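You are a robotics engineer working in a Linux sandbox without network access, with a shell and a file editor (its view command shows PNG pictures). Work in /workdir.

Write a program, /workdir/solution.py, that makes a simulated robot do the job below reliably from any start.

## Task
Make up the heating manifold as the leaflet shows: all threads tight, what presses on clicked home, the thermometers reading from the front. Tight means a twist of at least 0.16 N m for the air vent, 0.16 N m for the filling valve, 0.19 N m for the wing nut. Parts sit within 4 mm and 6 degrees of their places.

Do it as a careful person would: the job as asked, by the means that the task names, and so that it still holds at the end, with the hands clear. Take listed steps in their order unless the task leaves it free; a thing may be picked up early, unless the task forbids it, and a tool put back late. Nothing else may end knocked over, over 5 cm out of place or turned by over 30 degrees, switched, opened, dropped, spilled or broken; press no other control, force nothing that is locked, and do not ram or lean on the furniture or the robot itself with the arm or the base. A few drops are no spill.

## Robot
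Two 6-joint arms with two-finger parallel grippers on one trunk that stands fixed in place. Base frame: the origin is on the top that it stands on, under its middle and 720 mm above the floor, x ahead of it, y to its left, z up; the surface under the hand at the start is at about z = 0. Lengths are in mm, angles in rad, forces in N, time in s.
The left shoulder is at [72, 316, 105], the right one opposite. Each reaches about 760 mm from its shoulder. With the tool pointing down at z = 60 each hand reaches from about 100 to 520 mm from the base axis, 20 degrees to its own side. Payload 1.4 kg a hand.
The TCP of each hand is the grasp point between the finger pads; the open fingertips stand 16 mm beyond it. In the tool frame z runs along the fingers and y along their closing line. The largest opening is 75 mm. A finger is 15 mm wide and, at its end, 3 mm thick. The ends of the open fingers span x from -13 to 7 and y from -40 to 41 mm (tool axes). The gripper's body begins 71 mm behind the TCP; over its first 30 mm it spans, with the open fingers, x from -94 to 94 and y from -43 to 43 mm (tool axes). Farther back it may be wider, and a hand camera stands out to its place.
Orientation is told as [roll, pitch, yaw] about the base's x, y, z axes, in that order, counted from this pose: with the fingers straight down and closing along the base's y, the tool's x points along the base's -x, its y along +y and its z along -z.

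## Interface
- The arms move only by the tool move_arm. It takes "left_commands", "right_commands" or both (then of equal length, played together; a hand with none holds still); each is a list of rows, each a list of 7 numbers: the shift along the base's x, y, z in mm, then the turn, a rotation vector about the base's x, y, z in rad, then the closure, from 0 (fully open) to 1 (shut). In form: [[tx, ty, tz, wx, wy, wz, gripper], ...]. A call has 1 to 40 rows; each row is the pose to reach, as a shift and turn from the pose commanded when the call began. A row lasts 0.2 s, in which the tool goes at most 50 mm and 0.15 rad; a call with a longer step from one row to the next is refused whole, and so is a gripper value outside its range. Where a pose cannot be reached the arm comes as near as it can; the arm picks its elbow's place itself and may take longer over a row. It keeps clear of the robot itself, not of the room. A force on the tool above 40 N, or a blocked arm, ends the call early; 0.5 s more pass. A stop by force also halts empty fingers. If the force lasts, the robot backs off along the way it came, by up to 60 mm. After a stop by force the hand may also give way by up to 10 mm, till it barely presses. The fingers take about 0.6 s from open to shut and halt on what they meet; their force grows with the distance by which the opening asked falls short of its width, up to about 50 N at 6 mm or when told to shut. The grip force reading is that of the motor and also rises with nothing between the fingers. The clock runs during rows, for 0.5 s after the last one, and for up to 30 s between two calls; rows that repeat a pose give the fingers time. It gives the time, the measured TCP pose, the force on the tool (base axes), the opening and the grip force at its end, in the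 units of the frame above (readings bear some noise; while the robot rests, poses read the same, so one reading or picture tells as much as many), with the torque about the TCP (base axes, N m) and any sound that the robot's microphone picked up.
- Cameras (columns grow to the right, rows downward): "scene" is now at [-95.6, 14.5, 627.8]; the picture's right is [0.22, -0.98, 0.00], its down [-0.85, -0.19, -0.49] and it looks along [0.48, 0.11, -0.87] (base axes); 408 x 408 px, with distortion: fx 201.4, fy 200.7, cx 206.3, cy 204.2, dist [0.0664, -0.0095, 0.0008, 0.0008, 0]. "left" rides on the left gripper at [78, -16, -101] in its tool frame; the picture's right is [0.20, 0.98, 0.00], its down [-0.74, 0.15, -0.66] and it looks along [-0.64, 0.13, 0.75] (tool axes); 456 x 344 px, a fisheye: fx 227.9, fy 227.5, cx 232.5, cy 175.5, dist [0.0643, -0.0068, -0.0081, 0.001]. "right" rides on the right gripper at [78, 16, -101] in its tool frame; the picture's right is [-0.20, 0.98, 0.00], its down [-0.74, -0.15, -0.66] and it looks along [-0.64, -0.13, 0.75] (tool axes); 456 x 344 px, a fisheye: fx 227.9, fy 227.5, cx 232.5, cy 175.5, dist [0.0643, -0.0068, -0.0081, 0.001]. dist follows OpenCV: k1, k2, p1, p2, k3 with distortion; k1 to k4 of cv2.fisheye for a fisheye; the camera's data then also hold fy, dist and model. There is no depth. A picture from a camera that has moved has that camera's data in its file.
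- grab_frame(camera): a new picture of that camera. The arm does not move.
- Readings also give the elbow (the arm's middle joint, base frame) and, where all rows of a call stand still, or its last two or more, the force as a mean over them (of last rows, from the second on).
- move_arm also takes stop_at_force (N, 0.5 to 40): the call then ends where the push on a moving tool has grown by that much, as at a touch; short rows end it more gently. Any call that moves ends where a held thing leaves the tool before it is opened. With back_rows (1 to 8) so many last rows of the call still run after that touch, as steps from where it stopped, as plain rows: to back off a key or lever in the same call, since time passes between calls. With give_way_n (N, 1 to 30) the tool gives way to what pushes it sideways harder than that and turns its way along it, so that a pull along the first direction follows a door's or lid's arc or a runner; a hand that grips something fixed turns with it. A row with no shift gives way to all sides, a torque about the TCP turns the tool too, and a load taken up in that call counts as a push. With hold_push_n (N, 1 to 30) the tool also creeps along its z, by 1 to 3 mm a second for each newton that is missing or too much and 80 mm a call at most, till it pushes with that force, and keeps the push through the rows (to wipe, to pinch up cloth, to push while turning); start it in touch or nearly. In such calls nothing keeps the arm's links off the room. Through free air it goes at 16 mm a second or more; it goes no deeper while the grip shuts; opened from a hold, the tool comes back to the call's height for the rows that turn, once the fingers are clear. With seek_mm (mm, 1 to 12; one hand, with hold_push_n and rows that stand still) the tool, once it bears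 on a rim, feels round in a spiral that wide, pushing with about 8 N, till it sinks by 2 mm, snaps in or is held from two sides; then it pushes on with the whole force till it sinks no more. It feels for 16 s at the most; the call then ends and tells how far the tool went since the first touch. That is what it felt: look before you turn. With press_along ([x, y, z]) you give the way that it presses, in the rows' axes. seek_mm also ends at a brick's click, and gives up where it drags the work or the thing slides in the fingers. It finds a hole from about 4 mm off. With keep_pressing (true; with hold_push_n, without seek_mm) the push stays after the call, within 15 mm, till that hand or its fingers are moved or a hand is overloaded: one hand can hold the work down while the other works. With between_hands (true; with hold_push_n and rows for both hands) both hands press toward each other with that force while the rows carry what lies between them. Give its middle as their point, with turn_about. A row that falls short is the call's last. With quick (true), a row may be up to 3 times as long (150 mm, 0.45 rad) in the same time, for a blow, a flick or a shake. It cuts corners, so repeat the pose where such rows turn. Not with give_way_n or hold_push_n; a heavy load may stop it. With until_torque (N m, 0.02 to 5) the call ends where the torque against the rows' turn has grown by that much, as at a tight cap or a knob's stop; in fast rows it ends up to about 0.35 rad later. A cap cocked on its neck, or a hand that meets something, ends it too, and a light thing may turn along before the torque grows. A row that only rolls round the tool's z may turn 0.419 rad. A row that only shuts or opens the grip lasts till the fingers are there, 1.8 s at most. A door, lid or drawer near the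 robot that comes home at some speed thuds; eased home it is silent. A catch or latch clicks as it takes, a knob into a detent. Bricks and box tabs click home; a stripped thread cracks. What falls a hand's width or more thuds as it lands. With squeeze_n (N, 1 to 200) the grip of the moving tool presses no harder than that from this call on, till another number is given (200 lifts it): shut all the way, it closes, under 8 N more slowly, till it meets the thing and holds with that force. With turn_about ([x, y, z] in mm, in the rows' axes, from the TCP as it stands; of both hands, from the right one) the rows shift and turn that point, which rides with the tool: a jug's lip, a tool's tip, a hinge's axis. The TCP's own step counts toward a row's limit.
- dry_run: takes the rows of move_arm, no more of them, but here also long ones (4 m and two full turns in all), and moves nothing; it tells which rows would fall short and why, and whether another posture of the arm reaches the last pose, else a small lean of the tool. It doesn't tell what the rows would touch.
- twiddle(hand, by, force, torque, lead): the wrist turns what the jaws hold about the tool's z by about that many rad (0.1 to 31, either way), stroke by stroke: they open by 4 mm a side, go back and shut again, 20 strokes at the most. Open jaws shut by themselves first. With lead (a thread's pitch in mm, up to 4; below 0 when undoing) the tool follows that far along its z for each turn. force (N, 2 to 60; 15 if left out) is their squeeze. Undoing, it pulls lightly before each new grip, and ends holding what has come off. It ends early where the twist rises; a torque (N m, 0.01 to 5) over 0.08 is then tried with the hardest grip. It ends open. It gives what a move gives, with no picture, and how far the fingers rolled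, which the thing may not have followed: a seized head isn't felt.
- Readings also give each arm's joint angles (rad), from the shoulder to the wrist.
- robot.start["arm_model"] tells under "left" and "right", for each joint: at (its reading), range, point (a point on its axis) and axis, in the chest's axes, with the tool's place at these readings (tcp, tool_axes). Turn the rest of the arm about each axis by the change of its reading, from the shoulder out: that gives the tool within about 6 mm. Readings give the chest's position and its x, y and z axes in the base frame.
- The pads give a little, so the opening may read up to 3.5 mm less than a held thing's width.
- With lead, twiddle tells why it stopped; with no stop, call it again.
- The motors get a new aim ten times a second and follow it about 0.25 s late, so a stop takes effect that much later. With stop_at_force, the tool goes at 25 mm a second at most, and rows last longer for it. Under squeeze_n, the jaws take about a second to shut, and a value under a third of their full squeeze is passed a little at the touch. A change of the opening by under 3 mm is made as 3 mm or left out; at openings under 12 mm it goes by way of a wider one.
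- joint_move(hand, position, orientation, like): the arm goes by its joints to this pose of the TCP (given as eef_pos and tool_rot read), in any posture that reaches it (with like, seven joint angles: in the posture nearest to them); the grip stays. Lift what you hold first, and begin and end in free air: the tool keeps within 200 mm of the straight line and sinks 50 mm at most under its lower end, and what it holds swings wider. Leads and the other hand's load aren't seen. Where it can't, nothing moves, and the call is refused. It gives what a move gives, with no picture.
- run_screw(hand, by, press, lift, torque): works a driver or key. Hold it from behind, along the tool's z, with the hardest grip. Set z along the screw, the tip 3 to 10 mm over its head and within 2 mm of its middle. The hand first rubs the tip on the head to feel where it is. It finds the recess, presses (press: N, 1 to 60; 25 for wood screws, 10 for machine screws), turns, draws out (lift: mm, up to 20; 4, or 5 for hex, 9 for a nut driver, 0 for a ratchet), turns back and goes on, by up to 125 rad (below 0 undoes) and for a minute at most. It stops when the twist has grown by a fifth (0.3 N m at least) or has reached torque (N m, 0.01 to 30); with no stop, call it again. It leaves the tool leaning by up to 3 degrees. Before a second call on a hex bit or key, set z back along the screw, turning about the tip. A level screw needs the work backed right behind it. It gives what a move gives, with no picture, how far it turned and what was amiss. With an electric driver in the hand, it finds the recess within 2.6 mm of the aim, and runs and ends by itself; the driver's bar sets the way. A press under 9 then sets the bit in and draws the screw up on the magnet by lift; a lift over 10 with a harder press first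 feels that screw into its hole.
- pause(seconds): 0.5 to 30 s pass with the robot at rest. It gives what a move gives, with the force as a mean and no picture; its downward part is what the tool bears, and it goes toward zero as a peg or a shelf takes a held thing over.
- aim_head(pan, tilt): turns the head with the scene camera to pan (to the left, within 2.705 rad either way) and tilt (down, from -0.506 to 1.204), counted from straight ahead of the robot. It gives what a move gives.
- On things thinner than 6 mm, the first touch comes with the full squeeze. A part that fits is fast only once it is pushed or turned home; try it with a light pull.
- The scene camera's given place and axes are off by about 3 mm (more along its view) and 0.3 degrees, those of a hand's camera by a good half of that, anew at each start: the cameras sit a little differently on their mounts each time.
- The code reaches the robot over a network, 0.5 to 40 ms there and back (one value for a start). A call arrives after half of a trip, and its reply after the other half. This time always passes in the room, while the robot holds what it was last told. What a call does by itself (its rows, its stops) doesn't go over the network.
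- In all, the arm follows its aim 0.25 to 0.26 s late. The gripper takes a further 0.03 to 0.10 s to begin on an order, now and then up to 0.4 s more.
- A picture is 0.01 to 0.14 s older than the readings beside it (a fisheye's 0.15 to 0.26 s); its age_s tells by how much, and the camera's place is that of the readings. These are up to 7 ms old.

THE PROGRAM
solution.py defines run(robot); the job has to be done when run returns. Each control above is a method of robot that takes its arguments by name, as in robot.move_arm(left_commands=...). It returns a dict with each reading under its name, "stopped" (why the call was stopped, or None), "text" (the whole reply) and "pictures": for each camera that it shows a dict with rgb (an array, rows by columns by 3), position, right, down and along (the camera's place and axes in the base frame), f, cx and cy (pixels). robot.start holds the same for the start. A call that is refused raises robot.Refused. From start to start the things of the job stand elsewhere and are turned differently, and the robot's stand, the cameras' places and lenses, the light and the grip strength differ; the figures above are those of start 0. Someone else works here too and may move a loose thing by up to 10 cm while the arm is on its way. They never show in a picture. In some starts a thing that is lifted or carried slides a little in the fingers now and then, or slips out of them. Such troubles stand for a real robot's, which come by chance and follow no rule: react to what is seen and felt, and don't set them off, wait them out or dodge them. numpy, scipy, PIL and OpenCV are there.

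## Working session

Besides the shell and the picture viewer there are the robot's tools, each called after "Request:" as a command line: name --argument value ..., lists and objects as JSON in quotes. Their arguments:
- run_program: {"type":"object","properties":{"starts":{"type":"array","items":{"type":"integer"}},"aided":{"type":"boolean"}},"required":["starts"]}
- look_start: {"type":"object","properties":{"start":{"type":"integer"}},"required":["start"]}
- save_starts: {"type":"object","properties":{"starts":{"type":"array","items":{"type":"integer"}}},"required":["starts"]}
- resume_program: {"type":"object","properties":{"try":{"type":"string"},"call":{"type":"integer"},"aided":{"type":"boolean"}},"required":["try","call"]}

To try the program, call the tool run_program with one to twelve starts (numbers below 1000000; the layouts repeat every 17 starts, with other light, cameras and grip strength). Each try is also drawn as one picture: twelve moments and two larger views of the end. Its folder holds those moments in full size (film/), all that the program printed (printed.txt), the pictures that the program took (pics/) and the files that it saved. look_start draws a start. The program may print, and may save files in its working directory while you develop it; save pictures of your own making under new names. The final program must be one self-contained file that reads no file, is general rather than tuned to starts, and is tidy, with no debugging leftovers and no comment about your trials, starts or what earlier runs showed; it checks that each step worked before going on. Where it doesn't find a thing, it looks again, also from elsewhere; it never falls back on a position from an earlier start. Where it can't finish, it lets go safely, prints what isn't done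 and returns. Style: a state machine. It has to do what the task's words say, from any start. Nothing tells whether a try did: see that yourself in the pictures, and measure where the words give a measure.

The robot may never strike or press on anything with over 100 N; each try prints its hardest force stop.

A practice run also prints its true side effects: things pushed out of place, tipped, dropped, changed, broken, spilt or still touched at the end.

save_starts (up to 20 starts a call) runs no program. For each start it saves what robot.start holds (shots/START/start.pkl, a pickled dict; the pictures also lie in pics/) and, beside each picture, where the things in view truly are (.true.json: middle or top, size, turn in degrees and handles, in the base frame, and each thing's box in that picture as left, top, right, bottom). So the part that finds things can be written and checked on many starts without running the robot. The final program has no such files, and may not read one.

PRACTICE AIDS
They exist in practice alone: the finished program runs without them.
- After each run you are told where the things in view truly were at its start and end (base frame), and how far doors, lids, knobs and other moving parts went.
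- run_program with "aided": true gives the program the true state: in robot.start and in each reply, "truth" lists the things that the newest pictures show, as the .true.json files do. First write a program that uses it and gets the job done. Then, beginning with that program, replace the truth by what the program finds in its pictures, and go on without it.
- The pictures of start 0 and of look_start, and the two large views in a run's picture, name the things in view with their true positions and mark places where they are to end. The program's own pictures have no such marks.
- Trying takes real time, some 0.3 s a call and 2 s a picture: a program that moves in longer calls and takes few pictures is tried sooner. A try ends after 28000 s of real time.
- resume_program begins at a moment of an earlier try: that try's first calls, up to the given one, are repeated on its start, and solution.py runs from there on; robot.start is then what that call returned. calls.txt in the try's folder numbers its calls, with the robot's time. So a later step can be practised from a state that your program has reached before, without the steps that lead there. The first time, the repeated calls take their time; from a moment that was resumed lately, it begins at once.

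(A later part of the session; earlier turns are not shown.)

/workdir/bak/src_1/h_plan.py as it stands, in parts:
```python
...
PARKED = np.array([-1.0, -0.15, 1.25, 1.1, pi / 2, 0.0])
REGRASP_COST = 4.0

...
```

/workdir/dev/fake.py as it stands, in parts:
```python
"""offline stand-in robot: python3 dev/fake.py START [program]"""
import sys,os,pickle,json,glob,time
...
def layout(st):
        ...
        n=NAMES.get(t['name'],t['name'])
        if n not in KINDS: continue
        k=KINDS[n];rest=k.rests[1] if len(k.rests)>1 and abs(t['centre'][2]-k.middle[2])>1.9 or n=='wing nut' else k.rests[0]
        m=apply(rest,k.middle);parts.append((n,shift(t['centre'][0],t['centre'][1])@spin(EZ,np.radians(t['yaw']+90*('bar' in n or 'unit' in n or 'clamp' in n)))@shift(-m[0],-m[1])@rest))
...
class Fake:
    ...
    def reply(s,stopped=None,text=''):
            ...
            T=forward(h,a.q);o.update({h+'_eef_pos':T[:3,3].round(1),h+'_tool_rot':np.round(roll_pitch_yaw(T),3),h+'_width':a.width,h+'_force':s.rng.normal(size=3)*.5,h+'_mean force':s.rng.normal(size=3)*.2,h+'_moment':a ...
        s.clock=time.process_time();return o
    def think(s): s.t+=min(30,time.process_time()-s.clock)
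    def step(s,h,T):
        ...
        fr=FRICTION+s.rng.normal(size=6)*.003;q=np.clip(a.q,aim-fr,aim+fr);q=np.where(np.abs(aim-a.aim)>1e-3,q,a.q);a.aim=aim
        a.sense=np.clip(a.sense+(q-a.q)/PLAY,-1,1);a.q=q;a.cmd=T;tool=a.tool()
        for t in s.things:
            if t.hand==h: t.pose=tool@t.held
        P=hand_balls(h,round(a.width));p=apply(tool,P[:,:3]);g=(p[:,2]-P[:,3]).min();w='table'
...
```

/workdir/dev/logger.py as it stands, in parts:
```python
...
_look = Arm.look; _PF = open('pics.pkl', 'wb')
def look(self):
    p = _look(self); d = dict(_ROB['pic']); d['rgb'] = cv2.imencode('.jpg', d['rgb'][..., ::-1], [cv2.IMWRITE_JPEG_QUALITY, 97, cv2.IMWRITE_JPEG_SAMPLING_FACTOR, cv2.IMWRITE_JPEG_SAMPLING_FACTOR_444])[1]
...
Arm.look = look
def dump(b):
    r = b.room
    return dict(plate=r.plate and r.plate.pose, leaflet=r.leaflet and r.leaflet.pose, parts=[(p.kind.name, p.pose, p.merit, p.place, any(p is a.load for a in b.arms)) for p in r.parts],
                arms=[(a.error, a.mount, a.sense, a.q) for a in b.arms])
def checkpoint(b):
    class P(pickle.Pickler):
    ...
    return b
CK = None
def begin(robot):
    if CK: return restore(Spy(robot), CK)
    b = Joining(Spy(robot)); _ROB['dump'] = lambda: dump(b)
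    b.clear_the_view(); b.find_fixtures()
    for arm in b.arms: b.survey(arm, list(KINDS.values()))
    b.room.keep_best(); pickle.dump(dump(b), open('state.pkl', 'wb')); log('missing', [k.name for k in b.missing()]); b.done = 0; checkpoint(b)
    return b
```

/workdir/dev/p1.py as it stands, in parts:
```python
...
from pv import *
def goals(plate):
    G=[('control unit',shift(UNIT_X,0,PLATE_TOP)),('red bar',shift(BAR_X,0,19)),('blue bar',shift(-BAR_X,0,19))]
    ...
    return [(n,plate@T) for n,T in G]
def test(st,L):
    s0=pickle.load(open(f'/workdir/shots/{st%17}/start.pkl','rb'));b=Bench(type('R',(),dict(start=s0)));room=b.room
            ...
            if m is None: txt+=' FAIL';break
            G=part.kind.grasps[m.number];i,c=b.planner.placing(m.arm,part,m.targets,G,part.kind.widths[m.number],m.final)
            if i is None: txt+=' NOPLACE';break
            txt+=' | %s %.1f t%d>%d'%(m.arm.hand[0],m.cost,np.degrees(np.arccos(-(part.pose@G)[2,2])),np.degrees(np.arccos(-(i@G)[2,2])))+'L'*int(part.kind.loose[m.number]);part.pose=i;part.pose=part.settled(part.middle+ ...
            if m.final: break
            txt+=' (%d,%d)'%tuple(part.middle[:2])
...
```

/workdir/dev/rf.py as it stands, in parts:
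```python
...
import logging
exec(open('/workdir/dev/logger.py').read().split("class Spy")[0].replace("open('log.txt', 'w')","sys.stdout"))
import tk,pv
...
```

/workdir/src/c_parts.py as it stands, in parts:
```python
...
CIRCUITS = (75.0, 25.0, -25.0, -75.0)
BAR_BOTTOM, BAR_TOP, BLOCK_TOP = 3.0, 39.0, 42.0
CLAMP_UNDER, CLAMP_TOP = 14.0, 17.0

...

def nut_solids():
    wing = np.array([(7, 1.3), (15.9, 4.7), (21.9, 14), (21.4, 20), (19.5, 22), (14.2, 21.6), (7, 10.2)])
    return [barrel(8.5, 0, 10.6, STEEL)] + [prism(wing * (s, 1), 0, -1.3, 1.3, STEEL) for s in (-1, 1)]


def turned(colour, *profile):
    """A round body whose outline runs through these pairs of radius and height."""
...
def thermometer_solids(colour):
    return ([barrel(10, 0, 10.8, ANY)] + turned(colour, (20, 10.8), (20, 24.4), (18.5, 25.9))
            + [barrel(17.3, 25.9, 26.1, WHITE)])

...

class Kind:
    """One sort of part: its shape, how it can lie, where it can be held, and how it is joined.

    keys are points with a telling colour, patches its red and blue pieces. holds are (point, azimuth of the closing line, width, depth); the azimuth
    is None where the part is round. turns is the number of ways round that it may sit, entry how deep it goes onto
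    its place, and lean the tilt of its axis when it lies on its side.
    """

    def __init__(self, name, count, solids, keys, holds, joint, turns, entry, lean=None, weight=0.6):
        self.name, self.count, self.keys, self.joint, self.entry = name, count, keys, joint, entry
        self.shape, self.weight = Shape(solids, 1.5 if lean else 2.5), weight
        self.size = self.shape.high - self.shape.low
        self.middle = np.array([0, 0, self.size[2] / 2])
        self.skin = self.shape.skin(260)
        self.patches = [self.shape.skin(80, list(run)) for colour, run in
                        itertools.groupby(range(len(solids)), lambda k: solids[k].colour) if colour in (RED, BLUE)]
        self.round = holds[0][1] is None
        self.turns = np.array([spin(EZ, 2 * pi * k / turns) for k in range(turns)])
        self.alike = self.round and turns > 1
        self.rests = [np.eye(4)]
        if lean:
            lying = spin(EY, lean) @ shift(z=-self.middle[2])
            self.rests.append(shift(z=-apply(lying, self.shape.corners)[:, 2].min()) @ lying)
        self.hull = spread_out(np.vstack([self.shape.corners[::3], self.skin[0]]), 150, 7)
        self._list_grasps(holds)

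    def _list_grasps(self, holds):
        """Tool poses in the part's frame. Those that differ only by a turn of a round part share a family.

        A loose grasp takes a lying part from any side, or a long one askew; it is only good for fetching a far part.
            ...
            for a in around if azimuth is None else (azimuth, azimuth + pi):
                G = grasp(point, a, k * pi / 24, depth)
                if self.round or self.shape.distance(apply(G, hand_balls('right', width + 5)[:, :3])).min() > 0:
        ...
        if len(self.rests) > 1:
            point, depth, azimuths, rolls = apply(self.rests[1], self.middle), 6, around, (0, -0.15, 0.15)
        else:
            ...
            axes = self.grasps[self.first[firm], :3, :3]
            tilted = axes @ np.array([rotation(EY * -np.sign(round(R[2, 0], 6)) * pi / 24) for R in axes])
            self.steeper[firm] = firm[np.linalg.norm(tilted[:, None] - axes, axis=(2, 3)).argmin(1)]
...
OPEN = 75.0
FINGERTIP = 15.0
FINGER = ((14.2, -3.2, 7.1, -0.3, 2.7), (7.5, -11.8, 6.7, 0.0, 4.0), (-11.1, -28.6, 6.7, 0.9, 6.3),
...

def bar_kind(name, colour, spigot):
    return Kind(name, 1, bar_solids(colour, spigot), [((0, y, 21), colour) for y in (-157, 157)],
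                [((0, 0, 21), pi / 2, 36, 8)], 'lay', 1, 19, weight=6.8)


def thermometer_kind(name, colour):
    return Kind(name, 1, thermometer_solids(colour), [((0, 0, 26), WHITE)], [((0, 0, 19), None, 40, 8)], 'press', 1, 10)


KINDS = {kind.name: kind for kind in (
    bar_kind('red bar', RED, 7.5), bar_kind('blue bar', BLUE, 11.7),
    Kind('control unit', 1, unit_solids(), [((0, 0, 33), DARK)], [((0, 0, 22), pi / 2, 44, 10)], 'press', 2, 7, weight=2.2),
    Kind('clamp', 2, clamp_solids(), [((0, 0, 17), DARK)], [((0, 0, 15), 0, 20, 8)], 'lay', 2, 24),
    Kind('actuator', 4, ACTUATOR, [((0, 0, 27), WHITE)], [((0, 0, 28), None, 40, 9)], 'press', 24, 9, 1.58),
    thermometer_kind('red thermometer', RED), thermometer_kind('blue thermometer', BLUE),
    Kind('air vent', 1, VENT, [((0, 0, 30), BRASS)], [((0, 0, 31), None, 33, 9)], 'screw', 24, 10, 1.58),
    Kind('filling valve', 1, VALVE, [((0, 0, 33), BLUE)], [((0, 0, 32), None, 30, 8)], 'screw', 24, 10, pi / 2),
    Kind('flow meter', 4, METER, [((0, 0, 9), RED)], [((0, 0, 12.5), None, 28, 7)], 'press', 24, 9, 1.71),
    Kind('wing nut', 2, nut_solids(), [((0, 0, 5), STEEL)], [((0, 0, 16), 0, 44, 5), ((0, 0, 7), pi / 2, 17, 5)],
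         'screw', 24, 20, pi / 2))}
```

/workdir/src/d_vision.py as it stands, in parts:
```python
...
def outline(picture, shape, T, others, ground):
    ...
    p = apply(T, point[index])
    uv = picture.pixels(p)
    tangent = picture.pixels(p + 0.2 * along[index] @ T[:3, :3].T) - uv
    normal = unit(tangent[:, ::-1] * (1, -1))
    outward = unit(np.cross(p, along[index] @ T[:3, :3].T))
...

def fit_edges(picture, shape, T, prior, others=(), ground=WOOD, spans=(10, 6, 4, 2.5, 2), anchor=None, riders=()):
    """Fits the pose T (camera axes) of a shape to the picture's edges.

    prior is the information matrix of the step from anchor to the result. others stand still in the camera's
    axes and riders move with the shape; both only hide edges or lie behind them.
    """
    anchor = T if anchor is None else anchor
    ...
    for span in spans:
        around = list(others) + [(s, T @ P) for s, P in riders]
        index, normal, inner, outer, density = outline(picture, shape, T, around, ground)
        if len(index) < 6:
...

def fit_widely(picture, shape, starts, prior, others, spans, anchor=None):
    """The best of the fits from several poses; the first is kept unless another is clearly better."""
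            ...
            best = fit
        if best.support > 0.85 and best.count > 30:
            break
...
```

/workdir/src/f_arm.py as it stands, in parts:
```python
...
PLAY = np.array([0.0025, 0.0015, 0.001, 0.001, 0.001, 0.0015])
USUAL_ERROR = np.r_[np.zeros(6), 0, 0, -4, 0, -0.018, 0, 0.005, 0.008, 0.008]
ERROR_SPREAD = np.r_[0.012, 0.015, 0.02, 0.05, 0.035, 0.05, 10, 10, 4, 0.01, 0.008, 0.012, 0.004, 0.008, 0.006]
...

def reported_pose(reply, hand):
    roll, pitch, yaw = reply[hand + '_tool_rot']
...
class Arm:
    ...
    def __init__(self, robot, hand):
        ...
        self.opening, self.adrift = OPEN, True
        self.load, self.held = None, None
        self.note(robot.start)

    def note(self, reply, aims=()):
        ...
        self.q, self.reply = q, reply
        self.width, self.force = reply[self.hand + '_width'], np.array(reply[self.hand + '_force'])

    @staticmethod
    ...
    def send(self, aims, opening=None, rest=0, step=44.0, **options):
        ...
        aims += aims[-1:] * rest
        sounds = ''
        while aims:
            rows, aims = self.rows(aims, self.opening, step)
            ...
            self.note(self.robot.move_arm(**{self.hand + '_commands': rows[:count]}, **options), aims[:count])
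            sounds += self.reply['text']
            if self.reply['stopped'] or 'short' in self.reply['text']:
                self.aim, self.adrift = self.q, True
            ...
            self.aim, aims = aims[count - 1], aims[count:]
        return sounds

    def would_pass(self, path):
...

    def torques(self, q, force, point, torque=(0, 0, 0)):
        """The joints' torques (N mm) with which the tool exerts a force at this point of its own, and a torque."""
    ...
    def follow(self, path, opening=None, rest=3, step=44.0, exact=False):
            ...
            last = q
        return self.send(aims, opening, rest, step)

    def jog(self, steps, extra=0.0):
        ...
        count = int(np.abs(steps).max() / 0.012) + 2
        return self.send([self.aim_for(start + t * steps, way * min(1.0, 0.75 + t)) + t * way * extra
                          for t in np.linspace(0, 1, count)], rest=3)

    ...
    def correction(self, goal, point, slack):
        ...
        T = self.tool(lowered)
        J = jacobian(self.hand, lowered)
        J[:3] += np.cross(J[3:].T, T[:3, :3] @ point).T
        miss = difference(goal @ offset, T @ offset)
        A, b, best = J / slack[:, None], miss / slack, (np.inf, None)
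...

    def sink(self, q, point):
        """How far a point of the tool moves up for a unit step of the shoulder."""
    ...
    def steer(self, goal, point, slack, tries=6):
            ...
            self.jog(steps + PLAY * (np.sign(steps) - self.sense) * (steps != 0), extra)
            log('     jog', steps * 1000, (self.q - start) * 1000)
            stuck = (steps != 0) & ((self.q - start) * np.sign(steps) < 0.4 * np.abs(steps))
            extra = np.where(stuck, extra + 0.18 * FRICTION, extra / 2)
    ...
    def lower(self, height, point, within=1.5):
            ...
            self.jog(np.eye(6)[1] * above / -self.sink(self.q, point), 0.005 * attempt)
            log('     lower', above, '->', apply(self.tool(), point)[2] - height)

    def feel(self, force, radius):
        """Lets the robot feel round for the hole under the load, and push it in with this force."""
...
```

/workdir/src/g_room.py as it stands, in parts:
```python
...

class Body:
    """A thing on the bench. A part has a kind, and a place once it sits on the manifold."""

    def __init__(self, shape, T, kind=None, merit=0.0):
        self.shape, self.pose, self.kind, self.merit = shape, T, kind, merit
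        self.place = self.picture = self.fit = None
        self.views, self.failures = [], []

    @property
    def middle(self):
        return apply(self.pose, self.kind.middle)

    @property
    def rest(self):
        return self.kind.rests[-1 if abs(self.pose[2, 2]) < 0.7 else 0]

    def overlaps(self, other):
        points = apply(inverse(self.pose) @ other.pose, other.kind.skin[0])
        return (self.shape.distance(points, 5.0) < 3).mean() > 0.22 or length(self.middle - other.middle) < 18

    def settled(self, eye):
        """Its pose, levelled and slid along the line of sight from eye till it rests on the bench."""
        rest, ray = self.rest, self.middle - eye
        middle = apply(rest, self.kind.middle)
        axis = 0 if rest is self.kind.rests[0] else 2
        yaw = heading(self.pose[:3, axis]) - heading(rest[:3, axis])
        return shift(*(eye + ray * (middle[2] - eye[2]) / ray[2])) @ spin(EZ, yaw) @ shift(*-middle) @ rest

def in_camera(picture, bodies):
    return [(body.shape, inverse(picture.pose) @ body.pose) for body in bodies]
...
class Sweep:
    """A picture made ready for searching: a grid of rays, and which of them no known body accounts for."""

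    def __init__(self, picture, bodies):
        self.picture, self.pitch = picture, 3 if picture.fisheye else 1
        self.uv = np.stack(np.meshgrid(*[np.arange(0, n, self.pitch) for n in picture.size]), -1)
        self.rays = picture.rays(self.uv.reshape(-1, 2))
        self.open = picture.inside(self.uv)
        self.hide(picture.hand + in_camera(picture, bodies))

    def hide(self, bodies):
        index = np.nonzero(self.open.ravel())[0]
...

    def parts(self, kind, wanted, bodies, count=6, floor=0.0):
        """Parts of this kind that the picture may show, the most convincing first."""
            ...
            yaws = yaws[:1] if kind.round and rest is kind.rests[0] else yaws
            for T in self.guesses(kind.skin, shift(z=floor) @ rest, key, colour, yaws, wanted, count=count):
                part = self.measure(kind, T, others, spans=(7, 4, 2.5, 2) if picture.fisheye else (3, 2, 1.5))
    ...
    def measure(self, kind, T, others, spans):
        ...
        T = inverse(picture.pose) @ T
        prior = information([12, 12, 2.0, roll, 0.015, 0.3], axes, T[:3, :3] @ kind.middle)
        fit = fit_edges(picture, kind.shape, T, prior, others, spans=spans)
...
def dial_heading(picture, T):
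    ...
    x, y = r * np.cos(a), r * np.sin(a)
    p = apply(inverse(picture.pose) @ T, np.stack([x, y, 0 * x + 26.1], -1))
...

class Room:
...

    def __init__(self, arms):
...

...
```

```bash
cd /workdir && cp -r src bak/src_3 && cat > /tmp/e1.py <<'EOF'
from ed import *
# ---- parts
sub('c_','CLAMP_UNDER, CLAMP_TOP = 14.0, 17.0','CLAMP_UNDER, CLAMP_TOP = 11.0, 17.0\nBAR_Z = RAIL_TOP - 2.0\nCLAMP_Z = BAR_Z + BAR_TOP - CLAMP_UNDER')
sub('c_','BAR_BOTTOM, BAR_TOP, BLOCK_TOP = 3.0, 39.0, 42.0','BAR_TOP, BLOCK_TOP, DIAL_TOP = 39.0, 42.0, 26.1')
sub('c_','barrel(17.3, 25.9, 26.1, WHITE)','barrel(17.3, 25.9, DIAL_TOP, WHITE)')
between('c_','def nut_solids','def turned','''def nut_solids():
    wing = np.array([(7, 2.1), (15.9, 5.5), (21.9, 14.8), (21.4, 20.8), (19.5, 22.8), (14.2, 22.4), (7, 11)])
    return [barrel(8.9, 0, 11.4, STEEL)] + [prism(wing * (s, 1), 0, -1.3, 1.3, STEEL) for s in (-1, 1)]


''')
between('c_','class Kind:','    def _list_grasps','''class Kind:
    """One sort of part: its shape, how it can lie, where it can be held, and how it is joined.

    keys are points with a telling colour, patches its red and blue pieces. holds are (point, azimuth of the closing
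    line, width, depth); the azimuth is None where the part is round. turns is the number of ways round that it may sit,
    entry how deep it goes onto its place. leans are the tilts of its axis in which it can lie, the usual one last, and
    topple is the tilt, in steps of GRASP_STEP, from which it just rights itself when it is stood up.
    """

    def __init__(self, name, count, solids, keys, holds, joint, turns, entry, leans=(), topple=0.0, weight=0.6):
        self.name, self.count, self.keys, self.joint, self.entry = name, count, keys, joint, entry
        self.shape, self.weight = Shape(solids, 1.5 if leans else 2.5), weight
        self.size = self.shape.high - self.shape.low
        self.middle = np.array([0, 0, self.size[2] / 2])
        self.skin = self.shape.skin(260)
        self.patches = [self.shape.skin(80, list(run)) for colour, run in
                        itertools.groupby(range(len(solids)), lambda k: solids[k].colour) if colour in (RED, BLUE)]
        self.round = holds[0][1] is None
        self.turns = np.array([spin(EZ, 2 * pi * k / turns) for k in range(turns)])
        self.alike, self.dial = self.round and turns > 1, self.round and turns == 1
        self.rests = [np.eye(4)]
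        for lean in leans:
            lying = spin(EY, lean) @ shift(z=-self.middle[2])
            self.rests.append(shift(z=-apply(lying, self.shape.corners)[:, 2].min()) @ lying)
        self.leaning_costs = 4 * (np.arange(math.ceil(topple) + 1) / max(topple, 1)) ** 1.5
        self.hull = spread_out(np.vstack([self.shape.corners[::3], self.skin[0]]), 150, 7)
        self._list_grasps(holds)

''')
sub('c_','a, k * pi / 24, depth)','a, k * GRASP_STEP, depth)')
sub('c_','round(R[2, 0], 6)) * pi / 24)','round(R[2, 0], 6)) * GRASP_STEP)')
sub('c_','apply(self.rests[1], self.middle)','apply(self.rests[-1], self.middle)')
sub('c_','FINGERTIP = 15.0','FINGERTIP, GRASP_STEP = 15.0, pi / 24')
between('c_','def bar_kind',None,'''def bar_kind(name, colour, spigot):
    return Kind(name, 1, bar_solids(colour, spigot), [((0, y, 21), colour) for y in (-157, 157)],
                [((0, 0, 21), pi / 2, 36, 8)], 'lay', 1, 18, weight=6.8)


def thermometer_kind(name, colour):
    return Kind(name, 1, thermometer_solids(colour), [((0, 0, 26), WHITE)], [((0, 0, 19), None, 40, 8)], 'press', 1, 9.7)


KINDS = {kind.name: kind for kind in (
    bar_kind('red bar', RED, 7.5), bar_kind('blue bar', BLUE, 11.7),
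    Kind('control unit', 1, unit_solids(), [((0, 0, 33), DARK)], [((0, 0, 22), pi / 2, 44, 10)], 'press', 2, 6.3,
         weight=2.2),
    Kind('clamp', 2, clamp_solids(), [((0, 0, 17), DARK)], [((0, 0, 15), 0, 20, 8)], 'lay', 2, 23.5),
    Kind('actuator', 4, ACTUATOR, [((0, 0, 27), WHITE)], [((0, 0, 28), None, 40, 9)], 'press', 24, 8.3, [1.58], 3),
    thermometer_kind('red thermometer', RED), thermometer_kind('blue thermometer', BLUE),
    Kind('air vent', 1, VENT, [((0, 0, 30), BRASS)], [((0, 0, 31), None, 33, 9)], 'screw', 24, 9.7, [1.58], 1.5),
    Kind('filling valve', 1, VALVE, [((0, 0, 33), BLUE)], [((0, 0, 32), None, 30, 8)], 'screw', 24, 9.7, [pi / 2], 2),
    Kind('flow meter', 4, METER, [((0, 0, 9), RED)], [((0, 0, 12.5), None, 28, 7)], 'press', 24, 8.3, [1.71], 2),
    Kind('wing nut', 2, nut_solids(), [((0, 0, 5), STEEL)], [((0, 0, 16.8), 0, 44, 5), ((0, 0, 7.5), pi / 2, 18, 5)],
         'screw', 24, 17, [2.0, pi / 2], 4))}
''')
# ---- arm
sub('f_',"        self.load, self.held = None, None\n","        self.load, self.held, self.firm, self.heard = None, None, True, ''\n")
sub('f_',"""        self.width, self.force = reply[self.hand + '_width'], np.array(reply[self.hand + '_force'])
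""","""        self.width, self.twist = reply[self.hand + '_width'], reply[self.hand + '_moment'][2]
        self.push = reply.get(self.hand + '_mean force', reply[self.hand + '_force'])[2]
        self.heard += str(reply.get('heard') or '')
""")
sub('f_',"        sounds = ''\n","")
sub('f_',"            sounds += self.reply['text']\n","")
sub('f_',"        return sounds\n","")
sub('f_',"        return self.send(aims, opening, rest, step)","        self.send(aims, opening, rest, step)")
sub('f_',"""        return self.send([self.aim_for(start + t * steps, way * min(1.0, 0.75 + t)) + t * way * extra
                          for t in np.linspace(0, 1, count)], rest=3)""","""        self.send([self.aim_for(start + t * steps, way * min(1.0, 0.75 + t)) + t * way * extra
                   for t in np.linspace(0, 1, count)], rest=3)""")
sub('f_','''    def torques(self, q''','''    def back_off(self, height, opening):
        """After a stop: sets the fingers, then goes straight up from wherever the motors' aim has been left."""
        self.opening = float(np.clip(opening, 0, OPEN))
        for heights in ([0.0] * 3, np.linspace(0, height, 6)[1:]):
            rows = [[0.0, 0.0, float(h), 0.0, 0.0, 0.0, 1 - self.opening / OPEN] for h in heights]
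            self.note(self.robot.move_arm(**{self.hand + '_commands': rows}))
        self.adrift = True
        self.anchor()

    def torques(self, q''')
sub('f_',"""        J = jacobian(self.hand, lowered)
        J[:3] += np.cross(J[3:].T, T[:3, :3] @ point).T
""","""        J = self.rates(lowered, point)
""")
sub('f_','''    def sink(self, q, point):''','''    def rates(self, q, point):
        """The shift of a point of the tool and the tool's turn for a unit step of each joint."""
        J = jacobian(self.hand, q)
        J[:3] += np.cross(J[3:].T, forward(self.hand, q)[:3, :3] @ point).T
        return J

    def sink(self, q, point):''')
sub('f_',"            log('     jog', steps * 1000, (self.q - start) * 1000)\n","")
sub('f_',"            log('     lower', above, '->', apply(self.tool(), point)[2] - height)\n","")
between('f_','    def feel(','    def look(','''    def scrub(self, point, radius, turn, first):
        """Rubs the load to and fro on the rim that it rests on, with the wrist; says whether it has sunk in.

        The strokes form a star of this radius that begins at the heading first; turn is a wiggle about the upright.
        """
        centre, drag, top = self.q, 2.0, None
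        J = self.rates(centre, point)
        wrist = np.vstack([np.zeros((3, 3)), np.linalg.pinv(J[[0, 1, 5], 3:] * [[1], [1], [100]], 0.02) * (1, 1, 100)])
        for k in range(11):
            reach = (radius + 0.45 * drag + 0.5) * (k > 0)
            azimuth = first + (k - 1) * 0.8 * pi + (k > 5) * 0.2 * pi
            start, goal = self.q, centre + wrist @ (reach * cos(azimuth), reach * sin(azimuth), turn * (k % 3 - 1))
            goal[:3] = start[:3]
            stroke, way = (J[:3] @ (goal - start)) * (1, 1, 0), np.tanh((goal - start) / 0.003) + np.eye(6)[1]
            force = drag * unit(stroke) * (k > 0) - SCRUB_PUSH * EZ
            lead = self.torques(start, force, point) / STIFFNESS
            self.send([self.aim_for(start + t * (goal - start), way) + lead for t in (0.25, 0.5, 0.75, 1)], rest=1, step=70.0)
            height, done = apply(self.tool(), point)[2], (J[:3] @ (self.q - start)) @ stroke / (stroke @ stroke + 1e-9)
            log('     scrub', k, 'at', (J[:3] @ (self.q - centre)), 'done', done, 'drag', drag, 'F', self.push)
            top = height if top is None else top
            if height < top - 3:
                break
            drag = float(np.clip(drag + 3 * (0.95 - done) * (k > 0), 0.5, 7))
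        self.send([self.aim_for(np.r_[self.q[:3], centre[3:]], np.eye(6)[1])], rest=2)
        return height < top - 3

    def bear_down(self, point, most):
        """Pushes the load straight down, harder and harder till it is heard to snap home, and eases off again."""
        q = self.q
        for force in np.arange(8, most + 4, 3):
            self.send([self.aim_for(q, 0) + self.lead(q, -force * EZ, point)], rest=3)
            log('     press', force, 'F', self.push, 'z', apply(self.tool(), point)[2], self.heard)
            if self.snapped() or self.push > most:
                break
        q = self.q - FLEX * self.torques(self.q, -force * EZ, point)
        self.send([self.aim_for(q, 0) + self.lead(q, -f * EZ, point) for f in np.linspace(force, 0, 5)], rest=2)

    def snapped(self):
        return 'snap' in self.heard or 'click' in self.heard

    def grip(self, opening):
        self.send([self.aim_for(self.q, 0)], opening, rest=3)

''')
sub('f_',"USUAL_ERROR = np.r_","SCRUB_PUSH = 4.5\nUSUAL_ERROR = np.r_")
# ---- room
between('g_','class Body:','    def overlaps','''class Body:
    """A thing on the bench. A part has a kind, and a place once it sits on the manifold.

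    picture and fit tell how it was first seen, failures lists the hands and tool poses that didn't get hold of it.
    """

    def __init__(self, shape, T, kind=None, merit=0.0):
        self.shape, self.pose, self.kind, self.merit = shape, T, kind, merit
        self.place = self.picture = self.fit = None
        self.views, self.failures = [], []

    @property
    def middle(self):
        return apply(self.pose, self.kind.middle)

    @property
    def rest(self):
        return min(self.kind.rests, key=lambda rest: abs(math.acos(rest[2, 2]) - angle_between(self.pose[:3, 2], EZ)))

''')
sub('g_','''    def settled(self, eye):
        """Its pose, levelled and slid along the line of sight from eye till it rests on the bench."""
        rest, ray = self.rest, self.middle - eye
        middle = apply(rest, self.kind.middle)
        axis = 0 if rest is self.kind.rests[0] else 2
''','''    def settled(self, eye, floor=0.0):
        """Its pose, levelled and slid along the line of sight from eye till it rests at the height floor."""
        axis = 0 if self.rest is self.kind.rests[0] else 2
        rest, ray = shift(z=floor) @ self.rest, self.middle - eye
        middle = apply(rest, self.kind.middle)
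''')
sub('g_',"def parts(self, kind, wanted, bodies, count=6, floor=0.0):","def parts(self, kind, wanted, bodies, count=6, floor=0.0, pitch=5.0):")
sub('g_',"key, colour, yaws, wanted, count=count):","key, colour, yaws, wanted, pitch, count):")
sub('g_',"prior = information([12, 12, 2.0, roll, 0.015, 0.3], axes","prior = information([12, 12, 2.0, roll, 0.06 if len(kind.rests) > 2 else 0.015, 0.3], axes")
sub('g_',"0 * x + 26.1], -1))","0 * x + DIAL_TOP], -1))")
sub('g_',"""    light = picture.colour_at(picture.pixels(p)).min(-1)
""","""    uv = picture.pixels(p)
    light = picture.colour_at(uv).min(-1)
""")
sub('g_',"float(match.max())","float(match.max()) * (picture.inside(uv).mean() > 0.97)")
sub('g_',"""        self.arms, self.parts = arms, []
""","""        self.arms, self.parts, self.phantoms = arms, [], []
""")
sub('g_','''    """The plate, the leaflet, the parts and the two arms, and how much room they leave."""
''','''    """The plate, the leaflet, the parts and the two arms, and how much room they leave.

    phantoms are parts that were thought to be seen but were not there on a closer look.
    """
''')
sub('g_',"limbs.append((arm_base(other.hand) * (1, 1, 0), arm_base(other.hand) * (1, 1, 0.6), 48))","limbs.append((arm_base(other.hand) * (1, 1, 0), arm_base(other.hand) * (1, 1, 0.75), 60 if other is arm else 50))")
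sub('g_','''    def add(self, found):
        """Takes in newly seen parts; of two that claim the same room, the more convincing one stays."""
        for part in found:
''','''    def from_bars(self, p):
        """How far points lie outside the patch of bench that the two bars cover in the end."""
        local = apply(inverse(self.plate.pose), p)[..., :2] - (0, 9)
        return np.linalg.norm(np.maximum(np.abs(local) - (76, 191), 0), axis=-1)

    def loose(self, kind=None):
        return [part for part in self.parts if part.place is None and kind in (None, part.kind)]

    def mounted(self):
        return [part for part in self.bodies() if part.place is not None]

    def doubted(self, part):
        return any(other.kind is part.kind and length(other.middle - part.middle) < 30 for other in self.phantoms)

    def add(self, found):
        """Takes in newly seen parts; of two that claim the same room, the more convincing one stays."""
        for part in found:
            part.merit *= 0.4 if self.doubted(part) else 1
''')
between('g_','    def keep_best',None,'''    def keep_best(self):
        """Forgets unconvincing parts of each kind of which too many were seen."""
        ranked = sorted(self.parts, key=lambda part: (part.place is None, -part.merit))
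        self.parts = [part for kind in KINDS.values() for rank, part in enumerate(p for p in ranked if p.kind is kind)
                      if rank < kind.count or part.merit > 0.4]
''')
# ---- planner
sub('h_',"REGRASP_COST, LEANING_COSTS = 4.0, np.array([0.0, 1.5, 4.0])","REGRASP_COST = 4.0")
between('h_','def mount_cost','class Planner','''def mount_cost(arm, kind, T):
    """Beyond posture_cost: pressing and turning go best with the wrist above the work, and turning with it wound back."""
    cost = posture_cost(arm, T)
    if kind.joint != 'lay':
        wrist = TOOL * T[..., :2, 2] + (kind.joint == 'press') * TOOL_OFFSET * T[..., :2, 0]
        cost = cost + (np.linalg.norm(wrist, axis=-1) / 55) ** 4
    if kind.joint == 'screw':
        cost = cost + 0.4 * (SIDE[arm.hand] * arm.joints(T)[..., 5] - LOWEST[5])
    return cost


''')
between('h_','    def margin(','        def lifted','''    def route(self, arm, goal, opening, beyond=()):
        """A clear path to the posture goal, or None. The robot's guard has to let it pass, and the postures beyond it."""
        start, load = arm.q, load_points(arm)
        ends = self.room.clearance(arm, np.array([start, goal]), opening, load=load)
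        if ends[1] < 0 or leeway(goal) < 0.02:
            return None
        swing = np.array([550, 550, 450, 300, 250, 130]) + (0 if load is None else np.abs(load).max())

        def clear(a, b, ample):
            q = np.linspace(a, b, int(np.abs(b - a) @ swing / 22) + 3)
            gaps, most, slope = (ends, 16.0, 0.04) if ample else (np.minimum(ends, 5), 8.0, 0.015)
            need = np.min([np.full(len(q), most)] + [gap - 2 + slope * np.abs(q - end) @ swing
                                                     for gap, end in zip(gaps, (start, goal))], 0)
            return all((self.room.clearance(arm, q[k::4], opening, load=load) > need[k::4]).all() for k in (2, 0, 1, 3))

''')
between('h_','        def trials():','    def visit_costs','''        def trials():
            yield []
            for height in (40, 80, 130, 190):
                up = [lifted(q, max(15.0, height + 70 - arm.tool(q)[2, 3])) for q in (start, goal)]
                yield from ([up[1]], [up[0]], up)
            for _ in range(40):
                up = [lifted(q, self.random.uniform(20, 160)) for q in (start, goal)]
                via = (up[0] + up[1]) / 2 + self.random.normal(0, 1, 6) * (0.35, 0.2, 0.3, 0.3, 0.3, 0.5)
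                yield [up[0], via, up[1]]

        refusals = 0
        for ample in (True, False):
            for vias in trials():
                path = [start, *(np.clip(q, LOWEST + 0.05, HIGHEST - 0.05) for q in vias), goal]
                if all(clear(a, b, ample) for a, b in zip(path, path[1:])):
                    if arm.would_pass(path[1:] + list(beyond)):
                        return path[1:]
                    refusals += 1
                    if refusals > 4:
                        return None
        return None

    def room_cost(self, arm, T, opening, part, width, present):
        """How tight it is for the hand to come down to T, close to this width on the part and go up again.

        It is infinite where the hand would touch anything; present says whether the part is in the open fingers' way.
        """
        q = arm.raised(arm.joints(T), (0, 15, 30, HOVER))
        if any(other is arm and np.abs(posture - q[0]).max() < 0.2 for other, posture in self.barred):
            return np.inf
        gap = self.room.clearance(arm, q, opening, None if present else part, tips=6.0).min()
        if gap < 1 or leeway(q).min() < 0.02 or self.room.clearance(arm, q[:2], width, part, tips=6.0).min() < 0.5:
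            return np.inf
        return 3 * ramp(-gap, -7, -1) ** 2

    def best_tool(self, arm, tools, cost, part, width, spares, present=False, most=10):
        """Of these tool poses, each with a cost so far, the one that is best with the room it finds.

        Gives its whole cost, its number and the best opening; that is width and one of the spares, the first if it can.
        """
        best = np.inf, None, None
        for k in np.argsort(cost)[:most]:
            for rank, opening in enumerate(np.minimum(width + np.array(spares), OPEN)):
                if cost[k] + 0.4 * rank < best[0]:
                    total = cost[k] + 0.4 * rank + self.room_cost(arm, tools[k], opening, part, width, present)
                    best = (total, k, opening) if total < best[0] else best
        return best

    def placing(self, arm, part, targets, grip, width, final, most=24):
        """Of the poses in which the part may be set down with this grasp, the number of the best and its cost."""
        tools = targets @ grip
        cost = mount_cost(arm, part.kind, tools) if final else posture_cost(arm, tools) + 8 * tools[:, 2, 1] ** 2
        cost, k, _ = self.best_tool(arm, tools, cost, part, width, [12], most=most)
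        return k, cost

    def stations(self, part, rests):
        """Free places on the bench for the part in each of these ways to rest, with a cost for each."""
        kind, room = part.kind, self.room
        spots = np.array([(x, y, 0.0) for x in range(130, 531, 25) for y in range(-550, 551, 25)])
        reach = np.min([np.linalg.norm(spots[:, :2] - arm_base(hand)[:2], axis=1) for hand in SIDE], 0)
        gap = np.minimum(room.gap(spots + 20 * EZ, part, 110.0, bench=False), room.from_bars(spots) - 25)
        gap -= kind.size[:2].min() / 2
        keep = (reach > 190) & (reach < 440) & (gap > 22) & room.on_bench(spots)
        spots = spots[keep][np.argsort(-gap[keep])]
        chosen = []
        for spot in spots:
            if all(length(spot - other) > 45 for other in chosen):
                chosen.append(spot)
        poses, costs = [], []
        for rest in rests:
            yaws = [0] if kind.alike and rest is kind.rests[0] else np.arange(12) * pi / 6
            T = np.array([shift(*spot) @ spin(EZ, yaw) @ rest for spot in chosen for yaw in yaws]).reshape(-1, 4, 4)
            hull = apply(T, kind.hull[:24])
            gap = room.gap(hull.reshape(-1, 3), part, 50.0, bench=False).reshape(hull.shape[:2])
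            for foot in [arm_base(hand) for hand in SIDE] + [0 * EX]:
                gap = np.minimum(gap, np.linalg.norm(hull[..., :2] - foot[:2], axis=2) - 90)
            gap = np.minimum(gap, room.from_bars(hull) - 30).min(1)
            T, gap = T[gap > 14], gap[gap > 14]
            poses.append(T)
            costs.append(1.5 * ramp(-gap, -50, -14) ** 2 + np.linalg.norm(T[:, :2, 3] - part.pose[:2, 3], axis=1) / 600
                         + 3.0 * (not kind.round and rest is not kind.rests[0]))
        return poses, np.concatenate(costs)

''')
between('h_','    @staticmethod\n    def cheapest_way','    def viewpoints','''    @staticmethod
    def cheapest_way(kind, poses, visits, tolls, mounts, least):
        """The cost and the steps (arm, place, family) from place 0 to the goal (place -1), with least to two stops.

        A part may be stood up leaning a little, that is with the tool placed as for a steeper family.
        """
        steeper = [np.arange(len(kind.steeper))]
        for _ in kind.leaning_costs[1:]:
            steeper.append(kind.steeper[steeper[-1]])
        steeper, lying = np.array(steeper), poses[:, 2, 2] < 0.7
        extra = np.where(np.outer(lying, kind.leaning_costs), np.inf, kind.leaning_costs)
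        leaning = visits[..., steeper] + extra[..., None]
        drops, onward, values = leaning.min(2), [mounts], []
        for _ in range(2):
            values.append((visits + onward[-1][:, None]).min((0, 2)) + tolls)
            onward.append((drops + values[-1][:, None]).min(1))
        totals = [(visits[:, 0] + cost).min() if stops >= least else np.inf for stops, cost in enumerate(onward)]
        steps, place = [], 0
        for stops in range(int(np.argmin(totals)), -1, -1):
            a, family = np.unravel_index(np.argmin(visits[:, place] + onward[stops]), mounts.shape)
            steps.append((a, place, family))
            place = int(np.argmin(drops[a, :, family] + values[stops - 1])) if stops else -1
            steps.append((a, place, steeper[np.argmin(leaning[a, place, :, family]) if stops else 0, family]))
        return min(totals), steps

    def plan(self, part, goal, least=0):
        """The next move on the part's cheapest way to its goal with at least so many stops, or None.

        The way is first sought as if nothing stood about; then the room at each of its steps is checked.
        """
        kind, arms = part.kind, self.room.arms
        goals, poses, tolls, loose = goal @ kind.turns, part.pose[None], np.array([np.inf]), kind.loose[kind.first]
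        mounts = np.full((len(arms), len(loose)), np.inf)
        mounts[:, ~loose] = [mount_cost(arm, kind, goals[:, None] @ kind.grasps[kind.first[~loose]]).min(0) for arm in arms]
        visits, checked, widened = self.visit_costs(kind, poses), {}, False
        for _ in range(500):
            total, steps = self.cheapest_way(kind, poses, visits, tolls, mounts, least)
            if total > REGRASP_COST + 2 and not widened:
                stations, costs = self.stations(part, kind.rests[:1] + kind.rests[1:][-1:])
                start = np.where(loose, visits[:, 0].min(0), 0)
                useful = start <= min(np.sort(start[loose])[:60].max(initial=0), 99)
                visits = np.concatenate([visits] + [self.visit_costs(kind, T, useful) for T in stations if len(T)], 1)
                poses, tolls, widened = np.concatenate([poses] + stations), np.r_[tolls, costs + REGRASP_COST], True
                continue
            if total == np.inf:
                break
            unchecked = [step for step in steps if step not in checked]
            if not unchecked:
                (a, _, _), (_, place, family) = steps[:2]
                number, opening = checked[steps[0]]
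                tools = poses[place] @ kind.grasps[kind.family == family]
                return Move(arms[a], part, number, opening, None if place < 0 else tools @ inverse(kind.grasps[number]), total)
            a, place, family = step = unchecked[0]
            members, width = np.nonzero(kind.family == family)[0], kind.widths[kind.first[family]]
            if place < 0:
                checked[step], mounts[a, family] = self.placing(arms[a], part, goals, kind.grasps[members[0]], width, True)
                continue
            tools = poses[place] @ kind.grasps[members]
            cost = posture_cost(arms[a], tools) + bench_cost(kind, poses[place], members)
            for hand, tool in part.failures * (place == 0):
                alike = np.linalg.norm(tools[:, :3, :3] - tool[:3, :3], axis=(1, 2)) < 0.5
                cost = cost + 3.0 * alike * (hand == arms[a].hand)
            visits[a, place, family], k, opening = self.best_tool(arms[a], tools, cost, part, width, [22, 14], place == 0)
            checked[step] = None if k is None else (members[k], opening)
        return None

''')
between('h_','class Move:','def load_points','''class Move:
    """One pick and place: the arm, the part, the number of the grasp and the opening before it.

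    stops are the poses in which the part may be set down on the bench; they are None if it goes to its place.
    """

    def __init__(self, arm, part, number, opening, stops, cost):
        self.arm, self.part, self.number, self.opening, self.stops, self.cost = arm, part, number, opening, stops, cost


''')
EOF
PYTHONPATH=dev python3 /tmp/e1.py && cat dev/pv.py dev/tk.py | head -40
```

```text
"""helpers to read a run's logged pictures"""
from tk import *
def records(f):
    f=open(f,'rb');out=[]
    while True:
        try: out.append(pickle.load(f))
        except Exception: return out
def rundir(r,st): return f'/workdir/v/f{st}' if r=='f' else f'/workdir/runs/{int(r):03d}_start{st}'
def pics(r,st): return records(rundir(r,st)+'/pics.pkl')
def calls(r,st): return records(rundir(r,st)+'/calls.pkl')
def picture(rec):
    d=dict(rec['data']);d['rgb']=cv2.imdecode(d['rgb'],1)[...,::-1];p=Picture(d);p.pose=rec['pose'];p.hand=[(hand_shape(round(rec['width'])),inverse(rec['mount']))];return p
PLATE=Shape(plate_solids(),4)
def bodies_of(state,parts=True):
    B=[Body(PLATE,state['plate']),Body(LEAFLET,state['leaflet'])]
    for n,T,m,place,held in state['parts'] if parts else []:
        if not held: b=Body(KINDS[n].shape,T,KINDS[n],m);b.place=place;B.append(b)
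    return B
def shown(rec,state=None,s=1,crop=None):
    p=picture(rec);items=in_camera(p,bodies_of(state or rec['state']))
    if rec['load']: items=[(KINDS[rec['load']].shape,inverse(rec['mount'])@rec['held'])]+items
    return overlay(p,items,s,crop,others=p.hand,allv=True)
import sys,glob,pickle,time,json,os
sys.path.insert(0,'/workdir/dev')
from vw import sheet,up
import numpy as np
np.set_printoptions(precision=3,suppress=True,linewidth=220)
def log(*a): pass
for _f in sorted(glob.glob('/workdir/src/*.py')): exec(compile(open(_f).read(),_f,'exec'))
def overlay(pic,items,s=3,crop=None,flip=True,others=(),ground=WOOD,allv=False):
    im=up(pic.rgb.astype(np.uint8),s).copy();UV=[]
    for sh,T in items:
        oth=[x for x in items if x[0] is not sh or x[1] is not T]+list(others)
        if allv:
            point,along,fa,fb,solid=sh.edges();sg=point-inverse(T)[:3,3];idx=np.nonzero((fa*sg).sum(1)*(fb*sg).sum(1)<0)[0]
            p=apply(T,point[idx]);d,_=first_hit([(sh,T)]+oth,unit(p));idx=idx[d>np.linalg.norm(p,axis=1)-1.5]
        else: idx=outline(pic,sh,T,oth,ground)[0]
        uv=pic.pixels(apply(T,sh.edges()[0][idx]));UV.append(uv)
        for u,v in (uv+0.5)*s-0.5: cv2.circle(im,(int(round(u)),int(round(v))),1 if s>2 else 0,(0,255,0),-1)
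    if crop is not None:
```

```bash
cd /workdir && cat > /tmp/e2.py <<'EOF'
from ed import *
sub('f_',"centre, drag, top = self.q, 2.0, None","centre, drag, top = self.q, 1.2, None")
sub('f_',", 0.75, 1)], rest=1, step=70.0)",", 0.75, 1)], rest=1)")
sub('f_',"""height, done = apply(self.tool(), point)[2], (J[:3] @ (self.q - start)) @ stroke / (stroke @ stroke + 1e-9)""",
 """height, short = apply(self.tool(), point)[2], (J[:3] @ (goal - self.q)) @ unit(stroke)""")
sub('f_',"'done', done,","'short', short,")
sub('f_',"drag = float(np.clip(drag + 3 * (0.95 - done) * (k > 0), 0.5, 7))","drag = float(np.clip(drag + 0.17 * short * (k > 0), 0.3, 7))")
sub('g_','''    picture and fit tell how it was first seen, failures lists the hands and tool poses that didn't get hold of it.
''','''    picture and fit tell how it was first seen, failures lists the hands and tool poses that didn't get hold of it,
    and dial_read says whether a thermometer's heading is known.
''')
sub('g_',"        self.views, self.failures = [], []\n","        self.views, self.failures, self.dial_read = [], [], False\n")
sub('g_','''    def loose(self''','''    def floor(self, p):
        return PLATE_TOP * (self.plate.shape.distance(apply(inverse(self.plate.pose), p * (1, 1, 0))[None])[0] < 0.5)

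    def loose(self''')
sub('g_','''def in_camera(''','''class Place:
    """Where a part of this kind goes: on the plate, or on the bar that has the place base.

    turn is the way round that the part is put, seen its seat as last seen, in the frame of an arm's readings.
    """

    def __init__(self, name, label, base, x, y, z):
        self.kind, self.label, self.base, self.local = KINDS[name], label, base, shift(x, y, z)
        self.part, self.turn, self.seen = None, np.eye(4), None
        self.fast, self.done, self.tries = False, False, 0

    def pose(self, plate):
        if self.base is None:
            return plate.pose @ self.local
        return (self.base.part.pose if self.base.done else self.base.pose(plate)) @ self.local


def leaflet_places():
    """The places of all parts, in the leaflet's order."""
    red, blue = Place('red bar', 'red bar', None, BAR_X, 0, BAR_Z), Place('blue bar', 'blue bar', None, -BAR_X, 0, BAR_Z)
    places = [Place('control unit', 'control unit', None, UNIT_X, 0, PLATE_TOP), red, blue]
    for name, z in (('clamp', CLAMP_Z), ('wing nut', CLAMP_Z + CLAMP_TOP)):
        places += [Place(name, f'{hand} {name}', None, 0, -side * STUD_Y, z) for hand, side in SIDE.items()]
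    for name, bar in (('flow meter', red), ('actuator', blue)):
        places += [Place(name, f'{name} {k + 1}', bar, 0, y, BAR_TOP) for k, y in enumerate(CIRCUITS)]
    ends = (('red thermometer', red, 1), ('blue thermometer', blue, 1), ('filling valve', blue, -1), ('air vent', red, -1))
    return places + [Place(name, name, bar, 0, side * END_Y, BLOCK_TOP) for name, bar, side in ends]


def in_camera(''')
# ---- bench
sub('i_','# -------------------------------------------------------------------------------------------- the job','# ------------------------------------------------------------------------------------ looking about')
sub('i_',"        self.sample = {}\n","        self.sample, self.calibrated = {}, False\n")
between('i_',"        arm.anchor()\n        path = self.planner.route(arm, goal, max","        if path is None","""        self.come_free(arm)
        width = max(arm.opening if opening is None else opening, arm.width * bool(arm.load))
        path = self.planner.route(arm, goal, width, beyond)
""")
sub('i_','''    def hover(self''','''    def come_free(self, arm):
        """Lifts the hand out from between things."""
        arm.anchor()
        for _ in range(2):
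            if self.room.clearance(arm, arm.q[None], arm.width, load=load_points(arm))[0] < 2 and arm.tool()[2, 3] < 200:
                arm.rise(22)

    def hover(self''')
sub('i_',"""        arm.anchor()
        path = self.planner.route(arm, PARKED""","""        self.come_free(arm)
        path = self.planner.route(arm, PARKED""")
sub('i_',"""    def find_fixture(self, sweep, shape, key, colour, wanted, spread, spans):
        camera = inverse(sweep.picture.pose)
        guesses = sweep.guesses(shape.skin(600), np.eye(4), key, colour, np.arange(-0.4, 0.41, 0.05), wanted, 8, 4, 30)
""","""    def find_fixture(self, sweep, shape, key, colour, spread, spans, support=0.7):
        camera, yaws = inverse(sweep.picture.pose), np.arange(-0.4, 0.41, 0.05)
        guesses = sweep.guesses(shape.skin(600), np.eye(4), key, colour, yaws, self.room.on_bench, 8, 4, 30)
""")
sub('i_',"fit.support < 0.7:\n            return None","fit.support < support:\n            return None")
sub('i_',"BLUE, room.on_bench,\n","BLUE,\n")
sub('i_',"WHITE, room.on_bench,\n","WHITE,\n")
sub('i_',"""    def head_sweep(self, pan):""","""    def head_sweep(self, pan, bodies):""")
sub('i_',"['scene']), self.room.bodies())","['scene']), bodies)")
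sub('i_',"sweep = self.head_sweep(pan)","sweep = self.head_sweep(pan, room.bodies())")
between('i_','        """Refits the arms','    def cells','''        """Refits the arms' errors to all that they have seen before the work began, and moves the parts to suit."""
        if not self.calibrated:
            self.calibration.landmarks = [(apply(part.rest, part.kind.middle)[2], part.views)
                                          for part in self.room.parts if len(part.views) > 1]
            self.calibration.solve(self.room.plate.pose)
        for part in self.room.parts:
            if part.picture is not None and part.picture.arm is not None:
                part.picture.update()
                part.pose = part.picture.pose @ part.fit.pose
                part.pose = part.settled(part.picture.pose[:3, 3], self.room.floor(part.middle))

''')
between('i_','    def cells','    def take_in','''    def cells(self, on_plate=False):
        """A grid of points over the part of the bench on which loose parts may lie, or over the plate."""
        p = np.array([(x, y, 15.0) for x in range(90, 760, 40) for y in range(-700, 701, 40)])
        near = self.room.plate.shape.distance(apply(inverse(self.room.plate.pose), p)) < 12
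        return p[self.room.on_bench(p) & (near == on_plate)]

    def scan(self, arm, points, kinds, enough=lambda: False, on_plate=False, most=9):
        """Looks at those of the points that are on the arm's side, from as few postures as will do, and takes in the parts."""
        points = points[points[:, 1] * SIDE[arm.hand] < 30]
        if not len(points) or enough():
            return
        postures, sight = self.planner.viewpoints(arm, self.sample[arm], points)
        sight *= self.planner.random.uniform(0.8, 1, (len(sight), 1))
        chosen, seen = [], np.zeros(len(points))
        while len(chosen) < most:
            gain = np.maximum(sight - seen, 0).sum(1)
            k = int(np.argmax(gain))
            if gain[k] < max(0.3, 0.012 * len(points)):
                break
            if self.free_views(arm, postures[k:k + 1])[0]:
                chosen.append(postures[k])
                seen = np.maximum(seen, np.minimum(1.4 * sight[k], 1))
            sight[k] = 0
        for picture in self.tour(arm, chosen):
            self.take_in(picture, kinds, on_plate)
            if enough():
                return

''')
between('i_','    def take_in',None,'''    def take_in(self, picture, kinds, on_plate=False):
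        """Adds the parts of these kinds that the picture shows to what is known."""
        picture.update()
        room, eye = self.room, picture.pose[:3, 3]
        fixed = [body for body in room.bodies() if body.kind is None or body.kind not in kinds or body.place is not None]
        sweep = Sweep(picture, [body for body in fixed if not (on_plate and body is room.plate)])
        for kind in kinds:
            found = sweep.parts(kind, lambda p: room.on_bench(p) & (np.linalg.norm(p - eye, axis=1) < 450), fixed,
                                kind.count + 1, PLATE_TOP * on_plate)
            room.add(found)
            sure = [part for part in found if part.merit > 0.45 and part in room.parts]
            fixed = fixed + sure
            sweep.hide(in_camera(picture, sure))
        self.recalibrate()

    def take_stock(self):
        """Finds everything on the bench, and looks again for what is missing."""
        kinds = list(KINDS.values())
        self.clear_the_view()
        self.find_fixtures()
        for arm in self.arms:
            for picture in self.calibrate(arm):
                self.take_in(picture, kinds)
            self.scan(arm, self.cells(), kinds)
        self.calibrated = True
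        for arm in 2 * self.arms[::-1]:
            self.room.keep_best()
            log('missing', [kind.name for kind in self.missing(merit=0.35)])
            self.scan(arm, self.cells(), self.missing(merit=0.35), lambda: not self.missing(merit=0.35))
        self.room.keep_best()

    def look_for(self, kind, near):
        """Seeks a loose part: first round the point near, then all over the bench, and last on the plate."""
        def found():
            return any(part.merit > 0.33 for part in self.room.loose(kind))

        cells = self.cells()
        arms = sorted(self.arms, key=lambda arm: length(arm_base(arm.hand) - near))
        for points, on_plate in ((cells[np.linalg.norm(cells - near, axis=1) < 170], False), (cells, False),
                                 (self.cells(True), True)):
            for arm in arms:
                self.scan(arm, points, [kind], found, on_plate)
        self.room.keep_best()
''')
open('/workdir/src/j_hands.py','w').write('''

# ------------------------------------------------------------------------------------- handling parts

PAD = np.array([0.0, 0.0, 8.0])
GRASP_SLACK, REST_SLACK = np.array([1.8, 1.8, 2, 0.06, 0.06, 0.05]), np.array([4, 4, 2, 0.03, 0.03, 0.1])
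WIDE_SPANS, NARROW_SPANS = (14, 9, 6, 4, 2.5, 2), (6, 4, 2.5, 2)


def dial_upright(part, picture, T):
    """The pose T of a part; that of a thermometer is turned to suit its dial, if the picture shows that clearly."""
    if not part.kind.dial:
        return T
    turned, clarity = dial_heading(picture, T)
    log('   dial', clarity, 'turn', difference(turned, T)[5])
    part.dial_read |= clarity > 0.45
    return turned if clarity > 0.45 else T


class Handling(Bench):
    """Taking parts up and setting them down, guided by the hand's camera."""

    def remeasure(self, part, picture, spans, reaches=()):
        """Fits a part anew where it is thought to lie, or else within one of these reaches of that.

        Says whether it is there, or may be, being hidden.
        """
        kind, bodies = part.kind, self.room.bodies(part)
        others = picture.hand + in_camera(picture, bodies)

        def quality(found):
            return found.fit.support * colour_share(picture, kind, found.fit.pose, others)[0] * (found.fit.count > 14)

        best = first = Sweep(picture, None).measure(kind, part.pose, others, spans)
        hidden = colour_share(picture, kind, inverse(picture.pose) @ part.pose, others)[1] < 0.45
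        for reach, enough in zip(reaches, (0.3, 0.3) if len(kind.rests) == 1 else (0.7, 0.3)):
            if quality(best) < enough and not hidden:
                rivals = Sweep(picture, bodies).parts(kind, lambda p: np.linalg.norm((p - part.middle)[:, :2], axis=1) < reach,
                                                      bodies, 3, self.room.floor(part.middle), 2 + reach / 50)
                best = max([best] + rivals, key=lambda f: quality(f) * math.sqrt(f.fit.count) * (1.15 if f is first else 1))
        log('   remeasure', kind.name, 'q', quality(best), 'first', quality(first), 'hidden', hidden, 'n', best.fit.count, 'moved', difference(best.pose, part.pose))
        if quality(best) < 0.3:
            return hidden
        part.pose, part.picture = dial_upright(part, picture, best.pose), None
        if not kind.round and part.rest is not kind.rests[0]:
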